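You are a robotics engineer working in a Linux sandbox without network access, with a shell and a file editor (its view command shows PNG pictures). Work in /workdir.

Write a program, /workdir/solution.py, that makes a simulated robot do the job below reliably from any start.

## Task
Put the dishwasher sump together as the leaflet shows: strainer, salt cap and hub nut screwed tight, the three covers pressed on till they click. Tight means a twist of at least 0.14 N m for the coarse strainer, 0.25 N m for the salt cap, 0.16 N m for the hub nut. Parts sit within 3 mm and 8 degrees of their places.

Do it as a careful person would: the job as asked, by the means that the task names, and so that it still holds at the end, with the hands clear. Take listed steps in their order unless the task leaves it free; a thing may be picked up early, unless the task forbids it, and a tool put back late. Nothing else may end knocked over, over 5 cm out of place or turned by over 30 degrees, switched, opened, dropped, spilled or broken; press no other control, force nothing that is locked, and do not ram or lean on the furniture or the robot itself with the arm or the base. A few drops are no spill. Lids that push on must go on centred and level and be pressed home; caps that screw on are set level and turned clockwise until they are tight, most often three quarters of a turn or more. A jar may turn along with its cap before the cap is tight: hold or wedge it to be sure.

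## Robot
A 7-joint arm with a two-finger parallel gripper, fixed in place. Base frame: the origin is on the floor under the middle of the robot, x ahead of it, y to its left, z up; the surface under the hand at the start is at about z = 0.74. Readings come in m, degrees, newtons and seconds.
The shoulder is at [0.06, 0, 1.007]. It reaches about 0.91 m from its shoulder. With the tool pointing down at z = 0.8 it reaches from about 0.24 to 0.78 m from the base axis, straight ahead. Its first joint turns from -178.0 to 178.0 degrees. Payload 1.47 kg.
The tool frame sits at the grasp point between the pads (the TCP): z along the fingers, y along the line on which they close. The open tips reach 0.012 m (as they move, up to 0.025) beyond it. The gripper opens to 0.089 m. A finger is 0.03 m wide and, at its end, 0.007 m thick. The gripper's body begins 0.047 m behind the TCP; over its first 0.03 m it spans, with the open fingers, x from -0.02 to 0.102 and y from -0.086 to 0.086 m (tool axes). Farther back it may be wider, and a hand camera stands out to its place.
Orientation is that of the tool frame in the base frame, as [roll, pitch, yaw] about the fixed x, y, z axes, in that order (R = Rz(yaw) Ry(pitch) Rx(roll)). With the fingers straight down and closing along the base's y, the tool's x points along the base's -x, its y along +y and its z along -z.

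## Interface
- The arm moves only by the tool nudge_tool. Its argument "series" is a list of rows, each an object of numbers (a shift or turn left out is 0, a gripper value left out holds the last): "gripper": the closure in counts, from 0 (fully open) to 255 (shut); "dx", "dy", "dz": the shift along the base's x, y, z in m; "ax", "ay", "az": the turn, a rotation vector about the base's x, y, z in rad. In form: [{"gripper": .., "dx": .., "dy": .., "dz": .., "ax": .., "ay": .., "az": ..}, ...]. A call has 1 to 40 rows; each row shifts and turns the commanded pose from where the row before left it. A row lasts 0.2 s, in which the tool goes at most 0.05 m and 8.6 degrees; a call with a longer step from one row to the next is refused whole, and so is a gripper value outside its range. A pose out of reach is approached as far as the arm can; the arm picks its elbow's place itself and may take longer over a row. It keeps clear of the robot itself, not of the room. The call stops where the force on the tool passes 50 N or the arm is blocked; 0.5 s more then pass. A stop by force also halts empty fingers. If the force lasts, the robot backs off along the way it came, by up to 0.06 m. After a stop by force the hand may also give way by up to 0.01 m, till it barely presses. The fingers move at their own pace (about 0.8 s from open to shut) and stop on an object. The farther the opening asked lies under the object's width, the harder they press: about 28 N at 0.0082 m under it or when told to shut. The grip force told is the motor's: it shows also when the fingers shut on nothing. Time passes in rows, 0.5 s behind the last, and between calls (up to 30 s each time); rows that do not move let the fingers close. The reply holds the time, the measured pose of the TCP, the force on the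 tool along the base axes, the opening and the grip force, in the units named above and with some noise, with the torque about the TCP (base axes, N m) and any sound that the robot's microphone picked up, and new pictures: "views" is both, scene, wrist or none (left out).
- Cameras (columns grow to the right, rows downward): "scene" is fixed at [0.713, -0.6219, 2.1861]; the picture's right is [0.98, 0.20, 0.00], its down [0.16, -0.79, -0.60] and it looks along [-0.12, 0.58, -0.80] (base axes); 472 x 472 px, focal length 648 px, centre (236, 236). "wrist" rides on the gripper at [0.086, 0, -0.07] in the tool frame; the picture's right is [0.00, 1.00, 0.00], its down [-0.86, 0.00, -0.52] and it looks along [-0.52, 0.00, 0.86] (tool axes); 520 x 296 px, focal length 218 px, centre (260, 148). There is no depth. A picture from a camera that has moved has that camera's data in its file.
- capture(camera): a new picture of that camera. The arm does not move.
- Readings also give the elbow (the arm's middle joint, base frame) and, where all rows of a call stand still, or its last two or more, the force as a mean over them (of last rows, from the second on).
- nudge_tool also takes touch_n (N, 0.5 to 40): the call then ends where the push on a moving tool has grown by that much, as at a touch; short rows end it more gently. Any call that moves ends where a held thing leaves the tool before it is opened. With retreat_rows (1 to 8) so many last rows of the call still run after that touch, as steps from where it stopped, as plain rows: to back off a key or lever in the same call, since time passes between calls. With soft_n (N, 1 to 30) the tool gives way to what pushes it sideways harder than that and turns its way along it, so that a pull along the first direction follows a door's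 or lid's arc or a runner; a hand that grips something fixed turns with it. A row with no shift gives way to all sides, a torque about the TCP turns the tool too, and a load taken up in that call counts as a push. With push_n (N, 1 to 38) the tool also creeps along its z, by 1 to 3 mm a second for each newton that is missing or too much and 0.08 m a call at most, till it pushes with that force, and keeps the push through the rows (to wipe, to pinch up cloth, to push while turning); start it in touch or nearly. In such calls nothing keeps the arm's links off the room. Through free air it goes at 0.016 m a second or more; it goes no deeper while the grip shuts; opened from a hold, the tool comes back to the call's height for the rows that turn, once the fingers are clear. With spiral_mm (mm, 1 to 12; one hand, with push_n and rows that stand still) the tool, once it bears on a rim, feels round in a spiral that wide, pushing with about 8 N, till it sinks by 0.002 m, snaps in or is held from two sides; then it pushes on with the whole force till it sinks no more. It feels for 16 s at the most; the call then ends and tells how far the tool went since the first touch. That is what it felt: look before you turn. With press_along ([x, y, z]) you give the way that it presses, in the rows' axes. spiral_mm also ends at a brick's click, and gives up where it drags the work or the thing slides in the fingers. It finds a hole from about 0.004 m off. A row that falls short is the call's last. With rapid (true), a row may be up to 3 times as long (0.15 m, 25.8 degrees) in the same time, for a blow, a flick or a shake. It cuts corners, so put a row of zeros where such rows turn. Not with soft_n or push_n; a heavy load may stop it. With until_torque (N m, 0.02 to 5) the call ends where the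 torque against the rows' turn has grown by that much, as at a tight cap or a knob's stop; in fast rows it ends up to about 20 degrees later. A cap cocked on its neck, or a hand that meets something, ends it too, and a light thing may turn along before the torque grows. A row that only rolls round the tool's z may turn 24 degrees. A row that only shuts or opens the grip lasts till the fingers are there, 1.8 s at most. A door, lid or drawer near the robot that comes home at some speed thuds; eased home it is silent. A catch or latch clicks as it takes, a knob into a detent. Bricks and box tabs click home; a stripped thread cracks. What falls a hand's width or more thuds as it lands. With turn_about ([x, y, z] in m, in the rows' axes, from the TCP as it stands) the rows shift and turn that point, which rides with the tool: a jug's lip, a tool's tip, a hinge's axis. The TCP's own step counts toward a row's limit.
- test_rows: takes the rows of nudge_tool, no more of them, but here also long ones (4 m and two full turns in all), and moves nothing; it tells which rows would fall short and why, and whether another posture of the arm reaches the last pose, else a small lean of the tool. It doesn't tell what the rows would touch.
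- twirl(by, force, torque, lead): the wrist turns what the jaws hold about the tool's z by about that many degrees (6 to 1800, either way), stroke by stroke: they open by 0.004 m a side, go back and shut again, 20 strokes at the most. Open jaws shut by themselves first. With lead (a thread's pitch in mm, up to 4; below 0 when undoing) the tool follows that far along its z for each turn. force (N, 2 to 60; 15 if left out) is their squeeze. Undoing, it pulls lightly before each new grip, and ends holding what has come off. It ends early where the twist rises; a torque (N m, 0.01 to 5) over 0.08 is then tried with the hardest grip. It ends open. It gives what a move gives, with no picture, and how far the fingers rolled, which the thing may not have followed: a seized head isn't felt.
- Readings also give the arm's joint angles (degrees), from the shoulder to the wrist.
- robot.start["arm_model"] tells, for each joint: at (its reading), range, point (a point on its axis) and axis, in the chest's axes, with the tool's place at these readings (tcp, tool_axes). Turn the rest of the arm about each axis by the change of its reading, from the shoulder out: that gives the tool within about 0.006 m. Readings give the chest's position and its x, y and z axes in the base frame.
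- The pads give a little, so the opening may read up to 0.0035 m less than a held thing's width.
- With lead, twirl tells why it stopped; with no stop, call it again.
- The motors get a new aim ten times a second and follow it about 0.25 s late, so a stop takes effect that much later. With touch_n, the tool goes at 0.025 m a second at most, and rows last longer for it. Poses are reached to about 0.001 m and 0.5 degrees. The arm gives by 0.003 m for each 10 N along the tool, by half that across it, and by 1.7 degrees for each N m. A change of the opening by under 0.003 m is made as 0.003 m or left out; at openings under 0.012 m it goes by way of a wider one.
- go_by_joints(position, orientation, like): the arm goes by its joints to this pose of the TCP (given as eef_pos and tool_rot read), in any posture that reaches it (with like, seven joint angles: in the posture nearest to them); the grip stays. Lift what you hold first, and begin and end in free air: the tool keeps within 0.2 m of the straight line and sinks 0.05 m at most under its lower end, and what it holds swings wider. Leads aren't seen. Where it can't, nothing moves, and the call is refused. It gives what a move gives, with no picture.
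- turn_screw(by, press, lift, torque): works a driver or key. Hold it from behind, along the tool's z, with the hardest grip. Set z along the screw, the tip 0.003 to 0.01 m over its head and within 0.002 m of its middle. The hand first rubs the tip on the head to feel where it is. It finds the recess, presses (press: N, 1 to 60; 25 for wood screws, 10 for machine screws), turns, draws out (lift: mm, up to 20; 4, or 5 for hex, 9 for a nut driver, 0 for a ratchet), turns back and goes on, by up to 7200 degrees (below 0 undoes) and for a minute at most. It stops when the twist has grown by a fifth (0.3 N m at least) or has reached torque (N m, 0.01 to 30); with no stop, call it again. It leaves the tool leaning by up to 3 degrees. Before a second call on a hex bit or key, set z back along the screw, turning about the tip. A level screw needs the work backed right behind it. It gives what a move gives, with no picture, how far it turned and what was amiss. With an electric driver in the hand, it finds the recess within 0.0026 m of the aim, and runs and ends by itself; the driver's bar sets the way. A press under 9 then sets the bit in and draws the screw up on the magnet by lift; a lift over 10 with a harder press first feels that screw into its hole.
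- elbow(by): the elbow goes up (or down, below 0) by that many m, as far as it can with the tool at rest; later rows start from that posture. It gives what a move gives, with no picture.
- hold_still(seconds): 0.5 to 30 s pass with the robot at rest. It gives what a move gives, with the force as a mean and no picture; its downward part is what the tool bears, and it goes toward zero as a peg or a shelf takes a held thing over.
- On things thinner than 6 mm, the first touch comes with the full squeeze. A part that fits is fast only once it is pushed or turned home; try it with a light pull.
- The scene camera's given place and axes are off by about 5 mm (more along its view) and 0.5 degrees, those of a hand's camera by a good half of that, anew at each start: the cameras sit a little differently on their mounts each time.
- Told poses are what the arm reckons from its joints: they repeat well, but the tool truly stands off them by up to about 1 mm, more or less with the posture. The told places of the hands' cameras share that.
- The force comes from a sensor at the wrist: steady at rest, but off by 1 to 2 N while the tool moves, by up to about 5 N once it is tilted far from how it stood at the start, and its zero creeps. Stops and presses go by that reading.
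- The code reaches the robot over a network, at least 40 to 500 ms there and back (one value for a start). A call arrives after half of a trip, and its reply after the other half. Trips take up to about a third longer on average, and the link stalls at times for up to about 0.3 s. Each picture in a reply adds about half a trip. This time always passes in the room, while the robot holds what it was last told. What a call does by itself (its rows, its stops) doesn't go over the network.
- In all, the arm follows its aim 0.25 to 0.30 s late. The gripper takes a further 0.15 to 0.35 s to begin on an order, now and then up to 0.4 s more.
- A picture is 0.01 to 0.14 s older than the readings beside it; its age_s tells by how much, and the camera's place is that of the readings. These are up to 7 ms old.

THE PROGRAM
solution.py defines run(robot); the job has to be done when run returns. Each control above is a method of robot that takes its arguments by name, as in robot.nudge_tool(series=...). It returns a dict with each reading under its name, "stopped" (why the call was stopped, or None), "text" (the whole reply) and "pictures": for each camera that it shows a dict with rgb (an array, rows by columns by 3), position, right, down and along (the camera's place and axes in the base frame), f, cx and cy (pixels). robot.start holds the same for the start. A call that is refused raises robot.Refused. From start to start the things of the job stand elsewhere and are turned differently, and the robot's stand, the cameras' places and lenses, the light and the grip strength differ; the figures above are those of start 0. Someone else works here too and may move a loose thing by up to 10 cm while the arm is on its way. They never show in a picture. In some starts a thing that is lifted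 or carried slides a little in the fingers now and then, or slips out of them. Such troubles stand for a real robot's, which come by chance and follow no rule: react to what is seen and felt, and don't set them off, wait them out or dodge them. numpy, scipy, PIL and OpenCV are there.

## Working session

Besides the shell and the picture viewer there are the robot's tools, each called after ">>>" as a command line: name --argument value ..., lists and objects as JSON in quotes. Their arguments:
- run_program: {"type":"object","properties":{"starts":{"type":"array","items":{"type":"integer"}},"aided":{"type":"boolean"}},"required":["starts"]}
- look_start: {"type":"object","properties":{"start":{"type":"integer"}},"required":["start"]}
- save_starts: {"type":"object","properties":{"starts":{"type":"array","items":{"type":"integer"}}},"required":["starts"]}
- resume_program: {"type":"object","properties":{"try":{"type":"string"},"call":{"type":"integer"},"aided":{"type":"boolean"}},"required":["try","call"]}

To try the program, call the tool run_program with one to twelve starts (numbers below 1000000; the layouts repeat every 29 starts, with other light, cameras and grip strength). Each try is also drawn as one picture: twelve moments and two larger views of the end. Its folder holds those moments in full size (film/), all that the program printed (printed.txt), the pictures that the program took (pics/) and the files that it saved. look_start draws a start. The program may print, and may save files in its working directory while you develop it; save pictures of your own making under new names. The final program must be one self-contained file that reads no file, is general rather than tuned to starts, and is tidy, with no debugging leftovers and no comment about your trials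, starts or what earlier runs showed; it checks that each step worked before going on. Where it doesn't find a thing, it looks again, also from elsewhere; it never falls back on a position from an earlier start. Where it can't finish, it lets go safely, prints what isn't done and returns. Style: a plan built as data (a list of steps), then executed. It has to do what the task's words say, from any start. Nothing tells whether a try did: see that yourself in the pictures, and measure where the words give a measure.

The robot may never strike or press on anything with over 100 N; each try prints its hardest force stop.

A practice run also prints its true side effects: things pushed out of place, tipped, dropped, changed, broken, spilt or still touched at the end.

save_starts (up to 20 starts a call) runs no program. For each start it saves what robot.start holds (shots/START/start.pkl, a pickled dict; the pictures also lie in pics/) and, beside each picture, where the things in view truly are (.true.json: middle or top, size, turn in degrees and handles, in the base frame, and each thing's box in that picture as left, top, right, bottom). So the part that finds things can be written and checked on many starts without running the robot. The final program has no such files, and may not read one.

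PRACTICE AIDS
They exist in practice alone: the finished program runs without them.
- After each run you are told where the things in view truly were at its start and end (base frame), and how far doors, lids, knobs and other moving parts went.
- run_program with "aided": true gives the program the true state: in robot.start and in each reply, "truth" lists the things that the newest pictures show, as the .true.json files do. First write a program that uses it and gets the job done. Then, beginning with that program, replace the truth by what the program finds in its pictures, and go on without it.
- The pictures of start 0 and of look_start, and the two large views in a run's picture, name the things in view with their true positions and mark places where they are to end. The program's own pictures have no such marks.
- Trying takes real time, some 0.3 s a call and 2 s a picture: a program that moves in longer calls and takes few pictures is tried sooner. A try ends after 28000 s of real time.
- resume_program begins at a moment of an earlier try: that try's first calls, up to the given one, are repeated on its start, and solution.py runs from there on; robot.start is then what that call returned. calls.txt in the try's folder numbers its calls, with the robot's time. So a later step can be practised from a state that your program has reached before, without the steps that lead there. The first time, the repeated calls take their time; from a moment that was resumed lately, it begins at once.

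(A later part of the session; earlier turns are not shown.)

```bash
cd /workdir && cat src/j_scout.py src/k_job.py
```

```text
# ------------------------------------------------------------------ looking

class Scout:
    """Looks for the things and keeps the bench up to date."""
    STATIONS = [(0.2, -0.15), (0.42, -0.15), (0.44, 0.07), (0.24, 0.07), (-0.24, 0.07), (-0.46, 0.07), (-0.44, -0.15), (-0.2, -0.15)]
    SURE = 0.3

    def __init__(self, arm, bench, pilot):
        self.arm, self.chain, self.bench, self.pilot = arm, arm.chain, bench, pilot
        self.sights = {}

    def over(self, point, distance=0.32):
        return self.arm.gazing(point, distance, self.chain.bearing(point), 31)

    def look_from(self, pose):
        self.pilot.travel(pose, 0.004)
        return self.arm.view()

    def find_sump(self):
        """Tries the places that the scene picture suggests, and then all round."""
        arm, bench = self.arm, self.bench
        guesses = plate_guesses(arm.view("scene"), self.chain)
        around = [self.chain.shoulder * [1, 1, 0] + turn(Z, bearing) @ [0.5, 0, TABLE + Sump.PLATE] for bearing in (0, 30, 60, 90, -30, -60, -90)]
        arm.shift(Z * max(0, 1.03 - arm.pose.p[2]), opening=0.004)
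        for guess in guesses + around:
            station = self.over(guess)
            angles = self.chain.solve(station)
            if angles is not None and arm.swing(station, angles) and (pose := sump_in(arm.view(), bench.sump, guess)):
                bench.sump_pose, bench.leaflet = pose, pose @ Pose(0.17 * Y)
                return
        raise Stuck("the sump is nowhere to be seen")

    def calibrate(self):
        """Learns the hand camera's colour cast and true seat from the sump."""
        arm, bench, view = self.arm, self.bench, self.arm.view()
        plate = bench.sump_pose.out(grid(span(0.14, 0.01), span(0.095, 0.01), [Sump.PLATE]))
        arm.optics.grey = np.median(view.look_up(view.rgb, view.project(plate))[view.shows(plate)], 0)
        views, middle = [arm.view()], bench.sump_pose.out([0, -0.01, 0.04])
        for aside in (-115, 0, 115):
            views.append(self.look_from(arm.gazing(middle, 0.26, self.chain.bearing(middle) + aside, 8 if aside else 15, 10)))
            start = Pose(np.array([*bench.sump_pose.p[:2], TABLE]), bench.sump_pose.R)
            bench.sump_pose = fit(views, bench.sump, start, (10, 10, 0.3, 0, 0, 5), reaches=(6, 5, 4, 3, 3, 2, 2, 1.5, 1.5), optics=arm.optics)
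        #DEV trace('sump', bench.sump_pose.p * 1000, heading(bench.sump_pose.R[:, 0]), arm.optics.seat.p * 1000)
        return views

    def survey(self, parts):
        """Finds the sump, the boards, the leaflet and the parts."""
        bench = self.bench
        self.find_sump()
        views = self.calibrate()
        views += [self.look_from(self.over(bench.sump_pose.out([x, y, 0]))) for x, y in self.STATIONS]
        bench.boards, bench.leaflet = boards_in(views, bench.sump_pose), leaflet_in(views, bench.sump_pose)
        for part in sorted(parts, key=lambda part: -np.hypot(*part.paint.rich)):
            self.note(part, views, *bench.locate(part, views, self.whole_table(), 0.004))

    def whole_table(self):
        return self.bench.sump_pose.out(grid(span(0.68, 0.004), span(0.28, 0.004) + 0.02, [0.0]))

    def note(self, part, views, merit, pose):
        #DEV trace('seen', part.name, merit, pose and pose.p * 1000, pose and pose.tilt)
        if merit > self.SURE:
            self.bench.poses[part], self.sights[part] = pose, facing(views, pose.p, 3)
        return merit > self.SURE

    def is_still_there(self, part, view):
        """Checks the part's pose against a new picture, and refines it."""
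        old = self.bench.poses[part]
        merit, pose = self.bench.refined(part, [view], old)
        #DEV trace('close look', part.name, merit, (pose.p - old.p) * 1000, pose.tilt, old.tilt)
        if merit < self.SURE or np.linalg.norm(pose.out(part.shape.middle) - old.out(part.shape.middle)) > 4 * MM:
            return False
        if pose.tilt > 1 or old.tilt > 1:
            pose = self.bench.refined(part, [view] * 2 + self.sights.get(part, []), old)[1]
        self.bench.poses[part] = pose
        return True

    def seek(self, part):
        """Looks for a part that is not where it was: first near by, then all over the table."""
        bench, old = self.bench, self.bench.poses.pop(part, None)
        if old is not None:
            spot = np.array([*old.p[:2], TABLE])
            aside = np.cross(Z, self.chain.outward(spot))
            views = [self.look_from(self.over(spot + side * aside, 0.3)) for side in (0.08, -0.08)]
            if self.note(part, views, *bench.locate(part, views, spot + flat_grid(0.16, 0.004), 0.004)):
                return
        views = [self.look_from(self.over(bench.sump_pose.out([x, y, 0]))) for x, y in self.STATIONS]
        if not self.note(part, views, *bench.locate(part, views, self.whole_table(), 0.004)):
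            raise Setback("it is not to be seen")

    def gauge(self, view, leeway):
        """Measures how the held part sits in the hand."""
        pilot, tool = self.pilot, view.tool
        pose = fit([view], pilot.part.in_hand, pilot.load, leeway, tool.R, reaches=(6, 4, 3, 2, 1.5, 1.5))
        #DEV trace('gauge', pilot.part.name, agreement([view], pilot.part.in_hand, pose), (tool.into(pose.p) - pilot.hold.pose.p) * 1000, np.degrees(rotation_vector((tool.inverse() @ pose).R @ pilot.hold.pose.R.T)))
        #DEV keep('gauge', name=pilot.part.name, before=pilot.load, after=pose)
        pilot.hold = Hold(tool.inverse() @ pose, pilot.hold.width)

    def sight_sump(self, view):
        """The sump's pose as this picture shows it."""
        bench, pilot = self.bench, self.pilot
        caps = [shape for shape, _ in bench.sump.caps.values()]
        in_the_way = [(part.shape, pose) for part, pose in bench.poses.items() if part.shape not in caps]
        in_the_way += [(bench.sump.posts[-1][1], bench.seat("tower"))] + ([(pilot.part.in_hand, pilot.load)] if pilot.part else [])
        for shape, pose in in_the_way:
            if view.camera.into(pose.out(shape.middle))[2] > 0.03:
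                view.cover(pose.out(shape.hull))
        pose = fit([view], bench.sump, bench.sump_pose, (0.7, 0.7, 0.5, 0, 0, 0.1), reaches=(3, 2, 1.5, 1.5))
        #DEV trace('sump now', agreement([view], bench.sump, pose), (pose.p - bench.sump_pose.p) * 1000)
        #DEV keep('sump', before=bench.sump_pose, after=pose)
        return pose

    def on_seat(self, part, view, seat, heights):
        """How the part sits on its seat, if it is at one of these heights: (merit, pose)."""
        known = self.bench.poses[part]
        _, pose = search([view], part.shape, [Pose(seat.p, swing(known.axis, Z) @ known.R)], heights[:, None] * Z, 0.3 * MM)[0]
        pose = fit([view], part.shape, pose, (1, 1, 1, 4, 4, 5))
        return self.bench.merit(part, [view], pose), pose


# ------------------------------------------------------------------ the job

@dataclass(frozen=True)
class Step:
    """A part for a seat, and how it is fixed there. Heights are of its foot over the plate, in mm: it enters
    the seat, is lowered to where it is set, and ends at rest. A thread has a lead (mm) and a twist (N m)."""
    part: Part
    seat: str
    fixing: str
    entry: float
    set: float
    rest: float
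    lead: float = 0
    twist: float = 0


class Hand:
    """Takes parts up and lets them go."""

    def __init__(self, arm, bench, pilot, scout, planner):
        self.arm, self.bench, self.pilot, self.scout, self.planner = arm, bench, pilot, scout, planner

    def approach(self, part, hold, reach):
        """Brings the open fingers over the part, and gives the pose in which to close them; None if it has moved."""
        before = self.bench.poses[part]
        ahead = reach.tool.into(before.out(part.shape.hub.hull))[:, 2].min()
        #DEV trace('plan', part.name, 'pitch', hold.pitch, hold.pose.p * 1000, hold.cost, reach.cost, reach.opening * 1000)
        self.pilot.travel(reach.tool @ Pose(Z * min(ahead - 0.04, -0.03)), Arm.FULL)
        if not self.scout.is_still_there(part, self.arm.view()):
            return None
        now = self.bench.poses[part]
        R = swing(before.axis, now.axis) @ reach.tool.R
        return Pose(now.p - R @ hold.pose.p, R)

    def grip(self, part, choose):
        """Closes the fingers on the part, in the way that choose gives for it as it lies."""
        arm, pilot = self.arm, self.pilot
        if part not in self.bench.poses:
            self.scout.seek(part)
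        hold, reach = choose()
        tool = self.approach(part, hold, reach)
        if tool is None:
            self.scout.seek(part)
            raise Setback("it is not where it was")
        arm.follow([Pose(tool.p + tool.axis * tool.into(arm.aim.p)[2], tool.R)], reach.opening)
        if not arm.follow([tool], step=0.004, touch_n=5):
            self.planner.failed.append(tool)
            raise Setback("the fingers met something")
        arm.fingers(0, look=True)
        #DEV trace('gripped', arm.pose.into(tool.p) * 1000, arm.opening * 1000, hold.width * 1000, arm.grip, arm.force)
        if not (part.squashed or hold.width / MM) - 4 < arm.opening / MM < hold.width / MM + 3:
            self.planner.failed.append(tool)
            raise Setback("the fingers did not close on it")
        place = arm.pose.into(self.bench.poses.pop(part).p) * [1, 0, 1]
        pilot.part, pilot.hold = part, Hold(Pose(place, hold.pose.R), hold.width)
        if not part.squashed:
            self.scout.gauge(arm.view(), (1.5, 0.3, 0.3, 0, 0.5, 3))

    def lift(self):
        """Lifts the part off, gently; a soft ring is squashed flat as it leaves its peg."""
        arm, pilot = self.arm, self.pilot
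        start = arm.aim
        for _ in range(3):
            if arm.follow([start.shifted(0.016 * Z)], step=0.004, touch_n=20 if pilot.part.squashed else 10, look=bool(pilot.part.squashed)):
                break
        else:
            self.let_go(Arm.FULL)
        if not arm.holds_something:
            self.planner.failed.append(start)
            raise Setback("it did not come up")
        if pilot.part.squashed:
            pilot.hold.pose.p[2] = tip_reach(arm.opening) - 0.3 * MM
            self.scout.gauge(arm.view(), (2.5, 0.3, 0.7, 0, 3, 3))

    def let_go(self, opening):
        pilot = self.pilot
        if pilot.part:
            self.bench.poses[pilot.part], self.scout.sights[pilot.part] = pilot.load, []
            pilot.part = pilot.hold = None
        self.arm.fingers(opening)

    def withdraw(self):
        """Draws the fingers back along themselves, opens them wide and looks."""
        arm = self.arm
        arm.follow([arm.chain.within_reach(arm.aim @ Pose(-0.03 * Z))], step=0.015)
        arm.follow([arm.chain.within_reach(arm.aim @ Pose(-0.025 * Z))], Arm.FULL, look=True)

    def set_aside(self):
        """Puts the held part down within easy reach, to take it afresh."""
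        arm, pilot, planner, part = self.arm, self.pilot, self.planner, self.pilot.part
        reach = planner.reach(part, pilot.hold, planner.spare_rests(part, True)) or planner.reach(part, pilot.hold, planner.spare_rests(part, False))
        if reach is None:
            raise Setback("there is no place to put it down")
        pilot.travel(reach.tool.shifted(0.02 * Z))
        arm.shift(-0.027 * Z, step=0.002, touch_n=4)
        self.let_go(reach.opening)
        self.withdraw()
        self.scout.seek(part)


class Fitter:
    """Carries out the steps."""
    TRIES = 7

    def __init__(self, robot):
        self.arm, self.bench = Arm(robot), Bench(Sump())
        self.pilot, self.planner = Pilot(self.arm, self.bench), Planner(self.arm.chain, self.bench)
        self.scout = Scout(self.arm, self.bench, self.pilot)
        self.hand = Hand(self.arm, self.bench, self.pilot, self.scout, self.planner)

    def rests(self, step):
        home = self.bench.seat(step.seat).shifted(Z * step.set * MM)
        yaws = span(180, 7.5)[1:] if step.part.shape.hub is step.part.shape else (0, 180)
        higher = (0, 3, 6) if step.fixing == "lay" and step.entry > step.set + 10 else (0,)
        return [(more / 3, home @ Pose(Z * more * MM, turn(Z, yaw))) for yaw in yaws for more in higher]

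    def height(self, step, pose):
        return self.bench.seat(step.seat).into(pose.p)[2] / MM

    def is_set(self, step):
        """Whether the part is known to stand level on its seat, and as low as it is to be set."""
        pose = self.bench.poses.get(step.part)
        if pose is None:
            return False
        x, y, z = self.bench.seat(step.seat).into(pose.p) / MM
        return np.hypot(x, y) < 3 and pose.tilt < 7 and step.rest - 3 < z < (step.rest if step.fixing == "lay" else step.set) + 3

    def choose(self, step):
        """A grip with which to set the part in; else one with which to stand it or lay it within easy reach."""
        planner, part = self.planner, step.part
        way = (planner.transfer(part, self.rests(step), 9, 46) or planner.transfer(part, planner.spare_rests(part, True))
               or planner.transfer(part, self.rests(step)) or planner.transfer(part, planner.spare_rests(part, False)))
        if way is None:
            raise Setback("there is no way to take it")
        return way

    def choose_straight(self, step):
        part = step.part
        way = self.planner.transfer(part, self.planner.as_it_lies(part, self.bench.poses[part]), pitch=1)
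        if way is None:
            raise Setback("there is no way to take it from above")
        return way

    def fetch(self, step):
        """Gets the part into the hand in such a way that it can be set in, and gives that Reach."""
        for _ in range(4):
            if not self.pilot.part:
                self.hand.grip(step.part, lambda: self.choose(step))
                self.hand.lift()
            reach = self.pilot.hold.pitch < 50 and self.planner.reach(step.part, self.pilot.hold, self.rests(step))
            if reach:
                return reach
            self.hand.set_aside()
        raise Setback("it cannot be taken the right way")

    def set_in(self, step, reach):
        """Lines the held part up over its seat by eye, and lowers it by touch."""
        arm, pilot = self.arm, self.pilot
        home = reach.tool @ pilot.hold.pose
        low = self.height(step, home)
        pilot.travel(reach.tool.shifted(Z * (step.entry + 14 - low) * MM))
        view = arm.view()
        self.scout.gauge(view, (1.5, 0.3, 0.5, 0, 1, 3))
        seat = self.scout.sight_sump(view).out(self.bench.sump.seat(step.seat))
        over = Pose(seat + Z * (step.entry + 4) * MM, home.R) @ pilot.hold.pose.inverse()
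        arm.follow([over], step=0.005)
        #DEV keep('over', name=step.part.name, seat=seat, load=pilot.load)
        low -= 0 if step.fixing == "lay" else 4
        for attempt in range(3):
            arm.shift(Z * (low - self.height(step, pilot.load)) * MM, step=0.002, touch_n=4)
            height = self.height(step, pilot.load)
            #DEV trace('down', step.part.name, height, (pilot.load.p - seat)[:2] * 1000, arm.force)
            if not arm.holds_something:
                raise Setback("it slipped out of the fingers")
            if height < max(low, step.set) + 2.5:
                return
            if step.fixing == "lay" and height < step.entry - 3:
                if attempt == 1:
                    return
                arm.shift(0.7 * MM * unit(arm.force * [1, 1, 0]))
            else:
                arm.send([{}] * 5, arm.aim, push_n=8, spiral_mm=4, press_along=[0, 0, -1])
        raise Setback("it does not go onto its seat")

    def lay(self, step, opening):
        self.hand.let_go(opening)

    def push_till_click(self, most):
        """Presses down in small steps, eases off again, and tells whether there was a click."""
        arm, start, rest = self.arm, self.arm.aim, self.arm.force[2]
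        while "snap" not in " ".join(arm.sounds) and arm.force[2] - rest < most and start.p[2] - arm.aim.p[2] < 0.016:
            if not arm.shift(-1.5 * MM * Z):
                break
            #DEV trace('push', (arm.pose.p - start.p) * 1000, arm.force, arm.sounds)
        arm.shift(Z * 0.3 * MM * max(0, arm.force[2] - rest))
        return "snap" in " ".join(arm.sounds)

    def press(self, step, opening):
        """Presses the cover on: in the grip if it is held straight, else with the shut fingertips."""
        arm, pilot = self.arm, self.pilot
        if pilot.part:
            clicked = self.push_till_click(24 if pilot.hold.pitch < 10 else 0)
            self.hand.let_go(opening)
            if clicked:
                return
            self.hand.withdraw()
        top = self.bench.seat(step.seat).p + Z * (step.set * MM + step.part.shape.height + tip_reach(0.004))
        pilot.travel(Pose(top + 0.025 * Z, tool_axes(arm.chain.bearing(top))), 0.004)
        arm.shift(-0.03 * Z, step=0.002, touch_n=4)
        if not self.push_till_click(32):
            self.bench.poses[step.part] = self.bench.poses[step.part].shifted(3.5 * MM * Z)
            raise Setback("it did not click")

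    def screw(self, step, opening):
        """Turns the part clockwise till it is tight."""
        arm, pilot, part = self.arm, self.pilot, step.part
        if pilot.part and pilot.hold.pitch > 3:
            self.hand.let_go(opening)
            self.hand.withdraw()
        if not pilot.part:
            self.hand.grip(part, lambda: self.choose_straight(step))
        for _ in range(6):
            arm.twirl(by=720, force=20, torque=1.5 * step.twist, lead=step.lead)
            #DEV trace('twirled', self.height(step, pilot.load), arm.force)
            if arm.stopped:
                break
        tight = "torque asked" in (arm.stopped or "")
        #DEV if tight and EXPERIMENT: EXPERIMENT(self, step)
        self.hand.let_go(opening)
        if not tight:
            raise Setback("it did not get tight")

    def confirm(self, step):
        """Looks whether the part has ended where it belongs."""
        self.hand.withdraw()
        seat, part = self.bench.seat(step.seat), step.part
        merit, pose = self.scout.on_seat(part, self.arm.view(), seat, np.arange(step.rest - 2, step.entry + 3, 0.5) * MM)
        #DEV trace('CONFIRM', part.name, merit, seat.into(pose.p) * 1000, pose.tilt)
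        self.bench.poses[part] = Pose(seat.p + Z * step.rest * MM, swing(pose.axis, Z) @ pose.R)
        if step.fixing != "lay":
            self.bench.sump.caps[step.seat] = part.shape, self.bench.sump.seat(step.seat) + Z * step.rest * MM

    def recover(self):
        """After a setback: lets go of what is not held well, and backs the hand out."""
        arm, pilot = self.arm, self.pilot
        if pilot.part and arm.holds_something:
            arm.shift(0.02 * Z, step=0.004, touch_n=10)
        else:
            self.hand.let_go(min(Arm.FULL, arm.opening + 0.014))
            self.hand.withdraw()

    def carry_out(self, step):
        self.arm.sounds.clear()
        for _ in range(self.TRIES):
            try:
                opening = Arm.FULL
                if not self.is_set(step):
                    reach = self.fetch(step)
                    opening = reach.opening
                    self.set_in(step, reach)
                getattr(self, step.fixing)(step, opening)
                return self.confirm(step)
            except Setback as trouble:
                print(f"{step.part.name}: {trouble}")
                #DEV trace('SETBACK', step.part.name, trouble)
                self.recover()
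        raise Stuck(f"the {step.part.name} could not be fitted")


PLAN = [
    Step(IMPELLER, "pump", "lay", entry=21, set=1, rest=0),
    Step(FLOAT, "float", "lay", entry=30, set=1, rest=0),
    Step(BALL, "valve", "lay", entry=8, set=3, rest=0),
    Step(PUMP_COVER, "pump", "press", entry=24, set=1.5, rest=0),
    Step(DOME, "float", "press", entry=30, set=1.5, rest=0),
    Step(VALVE_CAP, "valve", "press", entry=20, set=1.5, rest=0),
    Step(SEAL, "salt", "lay", entry=15.2, set=16, rest=0),
    Step(MESH, "filter", "lay", entry=13, set=1, rest=0),
    Step(SALT_CAP, "salt", "screw", entry=15.2, set=10, rest=4, lead=2, twist=0.25),
    Step(STRAINER, "filter", "screw", entry=38, set=5, rest=1, lead=4, twist=0.14),
    Step(BEARING, "tower", "lay", entry=104, set=64.5, rest=63.5),
    Step(SPRAY_ARM, "tower", "lay", entry=104, set=69.5, rest=68.5),
    Step(WASHER, "tower", "lay", entry=104, set=88.5, rest=86.5),
    Step(NUT, "tower", "screw", entry=104, set=102, rest=89.5, lead=2, twist=0.16),
]


def run(robot):
    fitter, todo = Fitter(robot), list(PLAN)
    try:
        #DEV todo = todo[resume(fitter) or 0:]
        #DEV if not RESUME: fitter.scout.survey([step.part for step in PLAN])
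        while todo:
            #DEV checkpoint(fitter, PLAN.index(todo[0]))
            fitter.carry_out(todo[0])
            todo.pop(0)
    except (Setback, Stuck) as trouble:
        print(f"Stopped, as {trouble}. Not done: {', '.join(step.part.name for step in todo)}.")
        #DEV trace('STUCK', trouble)
```

```bash
cd /workdir && cat src/d_vision.py src/f_bench.py src/g_world.py
```

```text
# ------------------------------------------------------------------ pictures

def tip_reach(opening):
    """How far the fingertips stand beyond the TCP: they swing on links 55 mm long."""
    return np.sqrt(0.055 ** 2 - (opening / 2 - 0.009) ** 2) - 0.030


def finger_blocks(opening):
    """The corners of four convex blocks that hold the fingers and their links, in the tool frame."""
    tip, blocks = tip_reach(opening), []
    for side in (1, -1):
        for rows in (((0, 0, 7, 15), (-14, 0, 10.5, 15), (-45, 0, 14, 15)), ((-42, 0, 16, 15), (-55, 0, 23, 16), (-85, -10, 30, 16))):
            blocks.append(np.array([[i * half * MM, side * (opening / 2 + y * MM), tip + z * MM]
                                    for z, inner, outer, half in rows for y in (inner, outer) for i in (1, -1)]))
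    return blocks


@dataclass
class Optics:
    """What is learnt about a camera: its true seat in its told frame, and how it shows the sump's grey."""
    seat: Pose = field(default_factory=lambda: Pose(np.zeros(3)))
    grey: np.ndarray = field(default_factory=lambda: np.full(3, 75.0))


class View:
    """A picture with its camera."""
    OPPONENT = np.array([[1 / 3, 1 / 3, 1 / 3], [0.799, 0.122, -0.921], [-0.602, 0.993, -0.391]], np.float32)

    def __init__(self, picture, optics, tool=None, opening=None):
        self.optics, self.tool = optics, tool
        self.told = Pose(np.array(picture["position"], float), np.column_stack([picture[k] for k in ("right", "down", "along")]))
        self.f, self.centre = picture["f"], np.array([picture["cx"], picture["cy"]]) - 0.5
        self.rgb = cv2.GaussianBlur(np.asarray(picture["rgb"], np.float32), (0, 0), 0.6)
        balanced = ((self.rgb + 2) / (optics.grey + 2)).astype(np.float32)
        self.signal = balanced @ self.OPPONENT.T * np.float32([1, 1.2, 2])
        self.colour = np.dstack([self.signal[..., 0], np.log(cv2.GaussianBlur(balanced, (0, 0), 0.7)) @ self.OPPONENT[1:].T])
        self.open = np.zeros(self.rgb.shape[:2], np.uint8)
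        self.open[3:-3, 3:-3] = 1
        self.maps, self.seated = {}, (None, None)
        if tool is not None:
            for block in finger_blocks(opening):
                self.cover(tool.out(block))

    @property
    def camera(self):
        if self.seated[0] is not self.optics.seat:
            self.seated = self.optics.seat, self.told @ self.optics.seat
        return self.seated[1]

    def pixels(self, local):
        return local[..., :2] / np.maximum(local[..., 2:], 0.01) * self.f + self.centre

    def project(self, points):
        return self.pixels(self.camera.into(points))

    def cover(self, points):
        """Rules out the part of the picture that the convex hull of these points hides."""
        hull = cv2.convexHull(self.project(points).round().astype(np.int32))
        cv2.fillConvexPoly(self.open, hull, 0)
        cv2.polylines(self.open, [hull], True, 0, 7)
        self.maps = {}

    def look_up(self, image, uv):
        column = np.clip(uv[..., 0] + 0.5, 0, image.shape[1] - 1).astype(np.intp)
        return image[np.clip(uv[..., 1] + 0.5, 0, image.shape[0] - 1).astype(np.intp), column]

    def shows(self, points):
        return self.look_up(self.open, self.project(points)) > 0

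    def grain(self, blur):
        """Per pixel: cosine and sine of twice the edge's direction, times how distinct the edge is; and 1 if in sight."""
        if blur not in self.maps:
            soft = cv2.GaussianBlur(self.signal, (0, 0), 0.6)
            gy, gx = np.gradient(soft, axis=(0, 1)) / (soft[..., :1] + 0.27)
            power = (gx * gx + gy * gy).sum(2) + 0.014 ** 2
            maps = np.dstack([(gx * gx - gy * gy).sum(2) / power, (2 * gx * gy).sum(2) / power, np.ones_like(power)])
            self.maps[blur] = (cv2.GaussianBlur(maps, (0, 0), blur) if blur else maps) * self.open[..., None]
        return self.maps[blur]

    def likeness(self, paint):
        """Per pixel: how well its colour suits the paint; and 1 if in sight."""
        if paint not in self.maps:
            self.maps[paint] = np.dstack([paint.likeness(self.colour) * self.open, self.open]).astype(np.float16)
        return self.maps[paint]

    def trace(self, shape, pose):
        """The shape's edges here: points in the camera's frame, normals in the picture, weights and polarities."""
        camera = self.camera
        rows = shape.edges(pose.into(camera.p))
        local = camera.into(pose.out(rows[:, :3]))
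        along = self.pixels(local + 1e-4 * rows[:, 3:6] @ (camera.R.T @ pose.R).T) - self.pixels(local)
        return local, unit(along[:, ::-1] * [-1, 1]), rows[:, 6], rows[:, 7]

    def nearest_edges(self, uv, normals, polarity, reach):
        """For each point, the distance along its normal to the likeliest edge, and that edge's contrast."""
        t = span(reach + 1, 0.5)
        at = (uv[:, None] + t[:, None] * normals[:, None]).astype(np.float32)
        line = cv2.remap(self.signal, at[..., 0], at[..., 1], cv2.INTER_CUBIC, borderMode=cv2.BORDER_REPLICATE)
        change, t = line[:, 2:] - line[:, :-2], t[1:-1]
        slope = np.where(polarity[:, None] == 0, np.linalg.norm(change, axis=2), -polarity[:, None] * change[..., 0])
        before, here, after = slope[:, :-2], slope[:, 1:-1], slope[:, 2:]
        contrast = np.where((here >= before) & (here > after), np.maximum(here, 0), 0) / (line[..., 0].mean(1)[:, None] + 0.27)
        best = np.argmax(np.sqrt(contrast) * np.exp(-(t[1:-1] / reach) ** 2), 1)
        pick = np.arange(len(uv)), best
        finer = 0.5 * (before[pick] - after[pick]) / np.minimum(before[pick] - 2 * here[pick] + after[pick], -1e-6)
        return t[1:-1][best] + 0.5 * np.clip(finer, -1, 1), contrast[pick]


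def facing(views, point, most):
    """The views that show the point best."""
    near = [view for view in views if view.camera.into(point)[2] > 0.03 and view.shows(point + 0.02 * grid([-1, 1], [-1, 1], [0])).sum() > 1]
    return sorted(near, key=lambda view: np.linalg.norm(view.camera.p - point))[:most]


def match(views, shape, pose, shifts, play=0.0):
    """How well the shape's edges show in the views (up to 1), for each shift of its pose, give or take play."""
    total, seen, whole = np.zeros(len(shifts)), np.zeros(len(shifts)), 1e-9
    for view in views:
        local, normals, weight, _ = view.trace(shape, pose)
        if len(local):
            local, (nx, ny), weight = (a[..., ::1 + len(local) // 64] for a in (local.T, normals.T, weight))
            blur = min(4, round(2 * play * view.f / max(local[2].mean(), 0.05)) / 2)
            found = view.look_up(view.grain(blur), view.pixels(np.float32(local.T) + np.float32(shifts @ view.camera.R)[:, None]))
            total += (found[..., 0] @ (weight * (nx * nx - ny * ny)) + found[..., 1] @ (weight * 2 * nx * ny)) * np.sqrt(1 + (blur / 2.5) ** 2)
            seen += found[..., 2] @ weight
            whole = max(whole, weight.sum())
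    return total / np.maximum(seen, 0.8 * np.clip(len(views), 1, 2) * whole)


def tinted(views, paint, points, shifts):
    """The share of the points that show the paint in the views, for each shift of them."""
    found = np.zeros((len(shifts), 2))
    for view in views:
        camera = view.camera
        uv = view.pixels(np.float32(camera.into(points)) + np.float32(shifts @ camera.R)[:, None])
        found += view.look_up(view.likeness(paint), uv).mean(1, dtype=np.float32)
    return found[:, 0] / np.maximum(found[:, 1], 0.5)


def search(views, shape, poses, shifts, play=0.0):
    """The best shift of each pose, as (match, pose), the best first."""
    found = []
    for pose in poses:
        score = match(views, shape, pose, shifts, play)
        found.append((float(score.max()), pose.shifted(shifts[score.argmax()])))
    return sorted(found, key=lambda item: -item[0])


def edge_equations(view, shape, pose, pivot, reach):
    """Offsets to the picture's edges in pixels, their weights, and how they change as the shape
    shifts and turns about the pivot (base axes) or the camera does (its own axes)."""
    local, normals, weight, polarity = view.trace(shape, pose)
    keep = view.look_up(view.open, view.pixels(local)) > 0
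    if not keep.any():
        return np.zeros(0), np.zeros(0), np.zeros((0, 12))
    local, normals, weight, polarity = local[keep], normals[keep], weight[keep], polarity[keep]
    offset, contrast = view.nearest_edges(view.pixels(local), normals, polarity, reach)
    slope = view.f / local[:, 2:] * np.column_stack([normals, -(normals * local[:, :2]).sum(1) / local[:, 2]])
    camera = view.camera
    pull = slope @ camera.R.T
    rows = np.hstack([pull, np.cross(camera.out(local) - pivot, pull), -slope, -np.cross(local, slope)])
    return offset, weight * contrast ** 2 / (contrast ** 2 + 0.025 ** 2), rows


def fit(views, shape, start, leeway, axes=np.eye(3), reaches=(4, 3, 2, 2, 1.5, 1.5), optics=None):
    """Moves the shape from its start onto the pictures' edges. The leeway is how far it may be off, in
    mm along and degrees about the given axes. With optics, the camera's seat is fitted as well."""
    sigma = np.concatenate([np.multiply(leeway[:3], MM), np.radians(leeway[3:]), [3 * MM] * 3, np.radians([0.4] * 3)])
    n = 12 if optics else 6
    frame = np.kron(np.eye(4), axes)
    frame[6:, 6:] = np.eye(6)
    middle = getattr(shape, "middle", np.zeros(3))
    pose, state = start, np.zeros(12)
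    if optics:
        state[6:] = np.concatenate([optics.seat.p, rotation_vector(optics.seat.R)])
    for reach in reaches if views else ():
        offset, weight, rows = (np.concatenate(a) for a in zip(*(edge_equations(v, shape, pose, pose.out(middle), reach) for v in views)))
        rows, step, stiffness = (rows @ frame)[:, :n], np.zeros(n), 1 / np.maximum(sigma[:n], 1e-7) ** 2
        for _ in range(4):
            w = weight / (1 + ((offset - rows @ step) / (0.3 * reach)) ** 2)
            step = np.linalg.solve((rows.T * w) @ rows + np.diag(stiffness), (rows.T * w) @ offset - stiffness * state[:n])
        state[:n] += step
        R = spin(axes @ state[3:6]) @ start.R
        pose = Pose(start.out(middle) + axes @ state[:3] - R @ middle, R)
        if optics:
            optics.seat = Pose(state[6:9].copy(), spin(state[9:]))
    return pose


def agreement(views, shape, pose):
    """The share of the shape's edges that lie on an edge in the views."""
    hits, seen, whole = 0.0, 0.0, 1e-9
    for view in views:
        local, normals, weight, polarity = view.trace(shape, pose)
        uv = view.pixels(local)
        if len(uv):
            offset, contrast = view.nearest_edges(uv, normals, polarity, 2)
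            grain = view.look_up(view.grain(0), uv + offset[:, None] * normals)
            nx, ny = normals.T
            aligned = grain[:, 0] * (nx * nx - ny * ny) + grain[:, 1] * 2 * nx * ny
            hits += weight @ (np.exp(-(offset / 1.1) ** 2) * (contrast > 0) * np.clip(1.3 * aligned, 0, 1))
            seen += weight @ grain[:, 2]
            whole = max(whole, weight.sum())
    return hits / max(seen, 0.5 * whole)


# ------------------------------------------------------------------ finding the furniture

def rectangles_in(inside, around, half, step):
    """Where a map of likeness shows a rectangle, as (score, row, column, yaw), the best first."""
    size = 2 * round(0.24 / step) + 1
    scores = []
    for yaw in range(0, 180, 5):
        d = (np.abs(flat_grid(0.24, step) @ turn(Z, yaw))[:, :2] - half).max(1).reshape(size, size)
        core, rim = (m / m.sum() for m in (d < 0, (d > 0.005) & (d < 0.04)))
        scores.append(cv2.filter2D(inside, -1, core - rim) + cv2.filter2D(around, -1, rim))
    best, yaws = np.max(scores, 0), 5 * np.argmax(scores, 0)
    peaks = np.argwhere(best == ndimage.maximum_filter(best, round(0.2 / step)))
    return sorted(((best[i, j], i, j, yaws[i, j]) for i, j in peaks), reverse=True)


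def plate_guesses(view, chain):
    """Places where the scene picture shows a grey plate of the sump's size, the likeliest first."""
    points = flat_grid(0.9, 0.01).reshape(181, 181, 3) + [*chain.shoulder[:2], TABLE + Sump.PLATE]
    light = view.rgb.mean(2) + 4
    tint = np.log(view.rgb + 4) - np.log(light)[..., None]
    colourful = np.linalg.norm(tint - np.median(tint[light > np.percentile(light, 60)], 0), axis=2)
    light /= np.percentile(light, 75)
    grey = np.interp(colourful, [0.23, 0.33], [1, 0]) * np.interp(light, [0.25, 0.35, 0.7, 0.85], [0, 1, 1, 0])
    grey, pale = (view.look_up(m * view.open, view.project(points)) for m in (grey, np.interp(light, [0.65, 0.85], [0, 0.3])))
    found = [points[i, j] for score, i, j, _ in rectangles_in(grey, pale, Sump.HALF, 0.01) if score > 0.25]
    return [point for point in found if 0.35 < chain.radius(point) < 0.75][:3]


def sump_in(view, sump, near):
    """The sump's pose in a picture from above, or None."""
    poses = [Pose(np.array([near[0], near[1], TABLE]), turn(Z, yaw)) for yaw in range(0, 360, 4)]
    rough = search([view], sump, poses, flat_grid(0.15, 0.005), play=2 * MM)
    fits = [fit([view], sump, pose, (10, 10, 3, 0, 0, 4)) for _, pose in rough[:10]]
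    best = max(fits, key=lambda pose: agreement([view], sump, pose))
    return best if agreement([view], sump, best) > 0.5 else None


def boards_in(views, sump_pose):
    """The two boards, as (Board, pose); the one with the pegs is on the right."""
    points = flat_grid(0.8, 0.008) + [*sump_pose.p[:2], TABLE + Board.THICK]
    wood = tinted(views, WOOD, np.zeros((1, 3)), points).reshape(201, 201)
    boards = []
    for score, i, j, yaw in rectangles_in(wood, 0 * wood, Board.HALF, 0.008)[:2]:
        if score > 0.3:
            middle, yaw = points[201 * i + j] - Z * Board.THICK, yaw + 180 * (turn(Z, yaw)[:, 0] @ sump_pose.R[:, 0] < 0)
            board = Board(Board.PEGS if sump_pose.into(middle)[0] > 0 else Board.NEST)
            _, pose = search(views, board, [Pose(middle, turn(Z, yaw + more)) for more in span(6, 1)], flat_grid(0.02, 0.002), 1.5 * MM)[0]
            boards.append((board, fit(views, board, pose, (4, 4, 0, 0, 0, 2), reaches=(3, 2, 2, 1.5))))
    return boards


def leaflet_in(views, sump_pose):
    """The pose of the leaflet, which stands behind the sump."""
    poses = [sump_pose @ Pose(0.2 * Y, turn(Z, yaw)) for yaw in span(12, 1.5)]
    rough = search(views, Leaflet(), poses, flat_grid(0.07, 0.004), 2 * MM)
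    fits = [fit(views, Leaflet(), pose, (8, 8, 2, 1, 0, 2)) for _, pose in rough[:4]]
    return max(fits, key=lambda pose: agreement(views, Leaflet(), pose))

# ------------------------------------------------------------------ what is where

class Bench:
    """The things on the table, as far as they are known."""
    PEG = 0.009

    def __init__(self, sump, sump_pose=None, boards=(), leaflet=None):
        self.sump, self.sump_pose, self.boards, self.leaflet = sump, sump_pose, boards, leaflet
        self.poses = {}

    def seat(self, name):
        return self.sump_pose @ Pose(self.sump.seat(name))

    def to_surfaces(self, points):
        """How far the points are from the table, the boards and the sump."""
        d = np.minimum(points[..., 2] - TABLE, self.sump.distance(self.sump_pose.into(points)))
        for board, pose in self.boards:
            d = np.minimum(d, board.distance(pose.into(points)))
        return d

    def to_things(self, points, but=None):
        """How far the points are from the leaflet and from all parts but one."""
        d = Leaflet().distance(self.leaflet.into(points)) - 3 * MM
        low, high = points.reshape(-1, 3).min(0), points.reshape(-1, 3).max(0)
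        for part, pose in self.poses.items():
            if part is not but and box_distance(pose.out(part.shape.middle), low, high) < part.shape.extent + 0.08:
                d = np.minimum(d, part.shape.distance(pose.into(points)))
        return d

    def room(self, balls, but=None):
        """The least gap between the balls (x, y, z, radius) and anything."""
        return (np.minimum(self.to_surfaces(balls[..., :3]), self.to_things(balls[..., :3], but)) - balls[..., 3]).min(-1)

    def off_board(self, points):
        """The level way from the nearest board to each point."""
        ways = []
        for _, board in self.boards:
            local = board.into(points) * [1, 1, 0]
            ways.append((local - np.clip(local, [-Board.HALF[0], -Board.HALF[1], 0], [*Board.HALF, 0])) @ board.R.T)
        return np.take_along_axis(np.array(ways), np.linalg.norm(ways, axis=-1).argmin(0)[None, ..., None], 0)[0]

    def ground(self, points):
        return TABLE + Board.THICK * (np.abs(self.off_board(points)).sum(-1) == 0)

    def standing(self, shape, points):
        """How the shape stands with its foot over each point: flat, or propped on a board's edge. Gives the
        foot's place and the tilt as a rotation vector."""
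        way = self.off_board(points)
        gap, tilt = np.linalg.norm(way, axis=1), 0.3
        for _ in range(3):
            tilt = np.arcsin(Board.THICK / np.maximum(shape.foot + gap / np.cos(tilt), 1.4 * Board.THICK))
        tilt *= (gap > 0) & (gap < shape.foot - MM)
        return np.column_stack([points[:, :2], self.ground(points) + shape.foot * np.sin(tilt)]), np.cross(Z, unit(way)) * tilt[:, None]

    def settled(self, shape, pose):
        """The pose, raised or lowered till the shape rests on the table or a board."""
        hull = pose.out(shape.hull)
        return pose.shifted(Z * (self.ground(hull) - hull[:, 2]).max())

    def free_spots(self, part):
        """Places on the boards where the part can be put down, each with how far it is from the next thing."""
        spots = np.vstack([pose.out(flat_grid(0.12, 0.02) + Z * Board.THICK) for _, pose in self.boards])
        rim = spots[:, None] + np.vstack([ring_edges(share * (part.shape.extent + 0.008), 0.006)[:, :3] for share in (0.5, 1)])
        level = (self.to_surfaces(rim) > 0.0055).all(1) & (self.ground(rim) == TABLE + Board.THICK).all(1)
        room = self.to_things(rim, part).min(1)
        return spots[level & (room > 0.005)], room[level & (room > 0.005)]

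    def merit(self, part, views, pose):
        """How well the part in this pose explains the views, from 0 to 1."""
        tint = tinted(views, part.paint, pose.out(part.shape.skin), np.zeros((1, 3)))[0]
        return agreement(views, part.shape, pose) * np.sqrt(min(1.0, tint / 0.7))

    def refined(self, part, views, pose):
        """The resting pose near this one that fits the views best, as (merit, pose)."""
        shape, views = part.shape, facing(views, pose.out(part.shape.middle), 5)
        free = fit(views, shape, pose, (5, 5, 3, 7, 7, 5))
        middle, level = free.out(shape.middle), swing(free.axis, Z) @ free.R
        floors = [TABLE, TABLE + Board.THICK] + [TABLE + Board.THICK + self.PEG] * shape.thin
        poses = [fit(views, shape, Pose(np.array([*middle[:2], floor]), level), (5, 5, 0.2, 0, 0, 5), reaches=(3, 2, 1.5, 1.5))
                 for floor in floors if free.tilt < max(9, shape.least_tilt) and abs(middle[2] - shape.middle[2] - floor) < 5.5 * MM]
        found = [(self.merit(part, views, flat), flat) for flat in poses]
        if free.tilt > shape.least_tilt or not found:
            afloat = abs(self.settled(shape, free).p[2] - free.p[2]) > 6 * MM
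            found.append((self.merit(part, views, free) - 0.03 - 0.1 * afloat, free))
        return max(found, key=lambda item: item[0])

    def spots(self, part, views, points, step):
        """Rough poses of the part standing over the points, the likeliest first."""
        shape = part.shape
        feet, tilts = self.standing(shape, points)
        if shape.thin:
            pegs = feet[feet[:, 2] == TABLE + Board.THICK] + Z * self.PEG
            feet, tilts = np.vstack([feet, pegs]), np.vstack([tilts, 0 * pegs])
        middles = feet + shape.middle
        free = np.minimum(self.to_things(middles, part), self.sump.distance(self.sump_pose.into(middles))) > min(0.5 * shape.radius, shape.height)
        feet, tilts = feet[free], tilts[free]
        _, group = np.unique(np.column_stack([np.floor(feet[:, :2] / 0.06), np.round(tilts / 0.17)]), axis=0, return_inverse=True)
        found = []
        for k in range(group.max(initial=-1) + 1):
            pose = Pose(feet[group == k].mean(0), spin(tilts[group == k].mean(0)))
            shifts, near = feet[group == k] - pose.p, facing(views, pose.p, 4)
            tint = tinted(near, part.paint, pose.out(shape.hub.skin), shifts)
            if tint.max() > 0.25:
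                shifts, tint = shifts[tint > 0.25], np.minimum(tint[tint > 0.25], 0.7)
                score = match(near, shape.hub, pose, shifts, step / 3) + 0.6 * tint
                found.append((score.max(), pose.shifted(shifts[score.argmax()])))
        best = []
        for _, pose in sorted(found, key=lambda item: -item[0]):
            if all(np.linalg.norm(pose.p - other.p) > 8 * MM for other in best):
                best.append(pose)
        return best

    def other_ways(self, part, views, pose, step):
        """Rough poses of the part at this spot that are not plain standing: turned, or toppled."""
        shape, views = part.shape, facing(views, pose.p, 4)
        if shape.hub is not shape:
            poses = [Pose(pose.p, turn(Z, yaw) @ turn(Y, slope) @ turn(X, roll)) for yaw in range(0, 180, 3) for slope, roll in ((0, 0), (6, 0), (-6, 0))]
            return [pose for _, pose in search(views, shape, poses, grid(span(0.004, 0.002), span(0.004, 0.002), span(0.004, 0.004)), step / 3)[:3]]
        middle, found = pose.out(shape.middle), []
        for tilt in shape.topples():
            turns = [turn(Z, yaw) @ turn(Y, tilt) for yaw in range(0, 360 if tilt < 180 else 1, 12)]
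            poses = [self.settled(shape, Pose(middle - R @ shape.middle, R)) for R in turns]
            found += search(views, shape, poses, grid(span(0.021, step), span(0.021, step), [-0.008, -0.004, 0]), step / 3)[:2]
        return [pose for _, pose in found]

    def locate(self, part, views, points, step):
        """The part's likeliest pose over the points, as (merit, pose)."""
        spots = self.spots(part, views, points, step)
        found = [(0.0, None)] + [self.refined(part, views, pose) for pose in spots[:6] if part.shape.hub is part.shape]
        for spot in spots[:6 if part.shape.hub is not part.shape else 2]:
            if max(item[0] for item in found) < 0.8:
                found += [(merit - 0.05, pose) for merit, pose in (self.refined(part, views, way) for way in self.other_ways(part, views, spot, step))]
        return max(found, key=lambda item: item[0])
```

```bash
cd /workdir && cat dev/trace.py dev/rec.py dev/build.py dev/resume.py dev/pics.py dev/truths.py /tmp/x1.py; ls runs dev
```

```text
_LINES=[]; _REC=[None]
def trace(*a):
    with np.printoptions(suppress=True,precision=1,linewidth=200):
        n=len(_REC[0].log)-1 if _REC[0] else 0
        _LINES.append(f'[{n}] '+' '.join(f'{x:.2f}' if isinstance(x,(float,np.floating)) else str(x) for x in a))
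def keep(kind,**k):
    if _REC[0]: _REC[0].kept.append((len(_REC[0].log)-1,kind,{a:((b.p,b.R) if isinstance(b,Pose) else b) for a,b in k.items()}))
EXPERIMENT=None; RESUME=None; STOP_AT=99
def _p(q): return (q.p,q.R)
def checkpoint(f,k):
    trace('======== STEP',k,PLAN[k].part.name,'clock',f.arm.reply['clock'])
    b=f.bench
    if _REC[0]: _REC[0].kept.append((len(_REC[0].log)-1,'state',dict(k=k,seat=_p(f.arm.optics.seat),grey=f.arm.optics.grey,sump=_p(b.sump_pose),boards=[(a.knobs/MM,_p(q)) for a,q in b.boards],leaflet=_p(b.leaflet),poses={a.name:_p(q) for a,q in b.poses.items()},aim=_p(f.arm.aim),start={a:c for a,c in _REC[0].start.items() if a!='pictures'})))
    if k>=STOP_AT: raise SystemExit
def resume(f):
    if not RESUME: return None
    import pickle,base64
    d=pickle.loads(base64.b64decode(RESUME)); b=f.bench
    f.arm.optics.seat=Pose(*d['seat']); f.arm.optics.grey=d['grey']; b.sump_pose=Pose(*d['sump']); b.boards=[(Board(a),Pose(*q)) for a,q in d['boards']]; b.leaflet=Pose(*d['leaflet'])
    b.poses={a:Pose(*d['poses'][a.name]) for a in PARTS if a.name in d['poses']}; b.sump.caps={s.seat:(s.part.shape,b.sump.seat(s.seat)+Z*s.rest*MM) for s in PLAN[:d['k']] if s.fixing!='lay'}; f.arm.aim=Pose(*d['aim']); f.scout.sights={a:[] for a in PARTS}
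    return d['k']

import pickle as _pk, time as _tm, traceback as _tb
class _Rec:
    def __init__(s,r): s._r=r; s.start=r.start; s.Refused=r.Refused; s.log=[('start',{},r.start)]; s.tag=''; s.kept=[]; _REC[0]=s
    def __getattr__(s,n):
        f=getattr(s._r,n)
        def g(**k):
            try: o=f(**k)
            except s.Refused as e:
                trace('   REFUSED',n,e); raise
            o['tag']=s.tag; s.log.append((n,k,o))
            known=('clock','eef_pos','tool_rot','contact_force','ft_torque','gripper_width','grasp_force','joint','elbow','chest','mean force','stopped in row')
            extra=[l for l in o['text'].splitlines() if not l.startswith(known) and 'picture' not in l]
            opts={a:b for a,b in k.items() if a not in('series','position','orientation','like','views','press_along')}
            if 'eef_pos' in o and (extra or o['stopped'] or 'push_n' in opts):
                trace('   ',n,opts,'->',np.array(o['eef_pos'])*1000,'F',o.get('mean force',o['contact_force']),'Tz',o['ft_torque'][2],'w',o['gripper_width']*1000,o['grasp_force'],extra,(o['stopped'] or '')[:70].replace('stopped in ','').replace('the force on the tool changed by as much as was asked','TOUCH'))
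            return o
        return g
_run=run
def run(robot):
    robot=_Rec(robot); t0=_tm.time(); c0=_tm.process_time()
    try: _run(robot)
    except Exception: trace(_tb.format_exc()); raise
    finally:
        trace('wall',_tm.time()-t0,'cpu',_tm.process_time()-c0,'pics',sum('wrist' in o.get('pictures',{}) for _,_,o in robot.log))
        open('log.txt','w').write('\n'.join(_LINES)+'\n'); _pk.dump(robot.log,open('log.pkl','wb')); _pk.dump(robot.kept,open('kept.pkl','wb'))
"""python dev/build.py [final] [extra files]: '#DEV ' lines are live in dev builds and dropped in final ones."""
import sys,glob,os,re
os.chdir('/workdir')
final='final' in sys.argv
src=''.join(open(f).read() for f in sorted(glob.glob('src/*.py')))
if final: src=''.join(l for l in src.splitlines(True) if not l.lstrip().startswith('#DEV '))
else: src=src.replace('#DEV ','')+open('dev/trace.py').read()
if not final: open('dev/lib.py','w').write(src)
for extra in sys.argv[1:]:
    if extra!='final': src+='\n'+open(extra).read()
open('solution.py','w').write(src.rstrip('\n')+'\n')
compile(src,'solution.py','exec')
"""python dev/resume.py run step [stop]: builds solution.py to resume that run at that step; prints the call number"""
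import sys,pickle,base64,os
run,k=sys.argv[1],int(sys.argv[2])
n,_,d=[x for x in pickle.load(open(f'/workdir/runs/{run}/kept.pkl','rb')) if x[1]=='state' and x[2]['k']==k][0]
st=d.pop('start'); st={a:st[a] for a in ('arm_model','chest position','chest axes','eef_pos','tool_rot')}
open('/tmp/res.py','w').write(f"RESUME={base64.b64encode(pickle.dumps(d))!r}\nSTOP_AT={sys.argv[3] if len(sys.argv)>3 else 99}\n_C=Chain\nChain=lambda start:_C({st!r})\n")
os.system('python /workdir/dev/build.py /tmp/res.py dev/rec.py'); print('call',n)
"""python dev/pics.py run n1,n2,.. [k] [cols] [crop]: sheet of wrist pictures at these calls -> v/a.png"""
import sys;sys.path.insert(0,'/workdir/dev')
from vw import *
ims=[]
k=float(sys.argv[3]) if len(sys.argv)>3 else 1; cols=int(sys.argv[4]) if len(sys.argv)>4 else 3
box=tuple(map(int,sys.argv[5].split(','))) if len(sys.argv)>5 else None
L=pickle.load(open(f'/workdir/runs/{sys.argv[1]}/log.pkl','rb'))
for a in sys.argv[2].split(','):
    lo,hi=(map(int,a.split('-')) if '-' in a else (int(a),int(a)))
    for n in range(lo,min(hi+1,len(L))):
        if 'wrist' in L[n][2].get('pictures',{}): ims.append(up(L[n][2]['pictures']['wrist']['rgb'],k,box,gain=1.4,txt=str(n)))
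sheet(ims,cols,'/workdir/v/a.png'); print(len(ims))
"""python dev/truths.py run name [from to]: truth changes of a thing"""
import sys,pickle
L=pickle.load(open(f'/workdir/runs/{sys.argv[1]}/log.pkl','rb'))
for name in sys.argv[2].split(','):
    last=None
    for n,(c,k,o) in enumerate(L):
        if len(sys.argv)>3 and not int(sys.argv[3])<=n<=int(sys.argv[4]): continue
        for t in o.get('truth',[]):
            if name in t['name']:
                s=(t['centre'],t.get('yaw'),t.get('tilt'),t.get('foot_top_z'))
                if s!=last: print(n,o['clock'],t['name'],*s)
                last=s

def _truth(name):
    for t in _REC[0].log[-1][2].get('truth',[]):
        if name in t['name']: return t['centre'],t['yaw'],t['tilt'],t['foot_top_z']
def _feel(f,name,width,limit,n=40,deg=3):
    arm=f.arm
    arm.fingers(0)
    for k in range(n):
        arm.send([{'az':-np.radians(deg)},{},{}],Pose(arm.aim.p,turn(Z,-deg)@arm.aim.R))
        trace('feel',name,k,heading(arm.pose.R[:,0]),'Tz',arm.reply['ft_torque'][2]*100,arm.force,arm.reply.get('heard'),_truth(name))
        if abs(arm.reply['ft_torque'][2])>limit: break
    arm.fingers(arm.opening+0.014)
    trace('after',_truth(name))

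def EXPERIMENT(f,step):
    _feel(f,step.part.name,0.012,0.7,n=16,deg=3)
dev:
ba.py
base0.py
build.py
cal14.npy
col.py
col2.py
col3.py
collect.py
data.py
furn.pkl
labels.pkl
lib.py
meas.py
pics.py
prep.py
prof.py
rec.py
resume.py
s1.py
s2.py
s3.py
t1.py
t_furn.py
t_ik.py
t_loc.py
t_plan.py
t_sump.py
trace.py
truths.py
vw.py

runs:
003_start2
004_start2
005_start14
006_start16
007_start12
007_start18
008_start10
008_start2
008_start30
008_start34
008_start36
008_start37
008_start41
008_start42
008_start47
008_start49
008_start54
008_start57
009_start2
009_start26
010_start2
011_start2
012_start14
012_start26
013_start26
```

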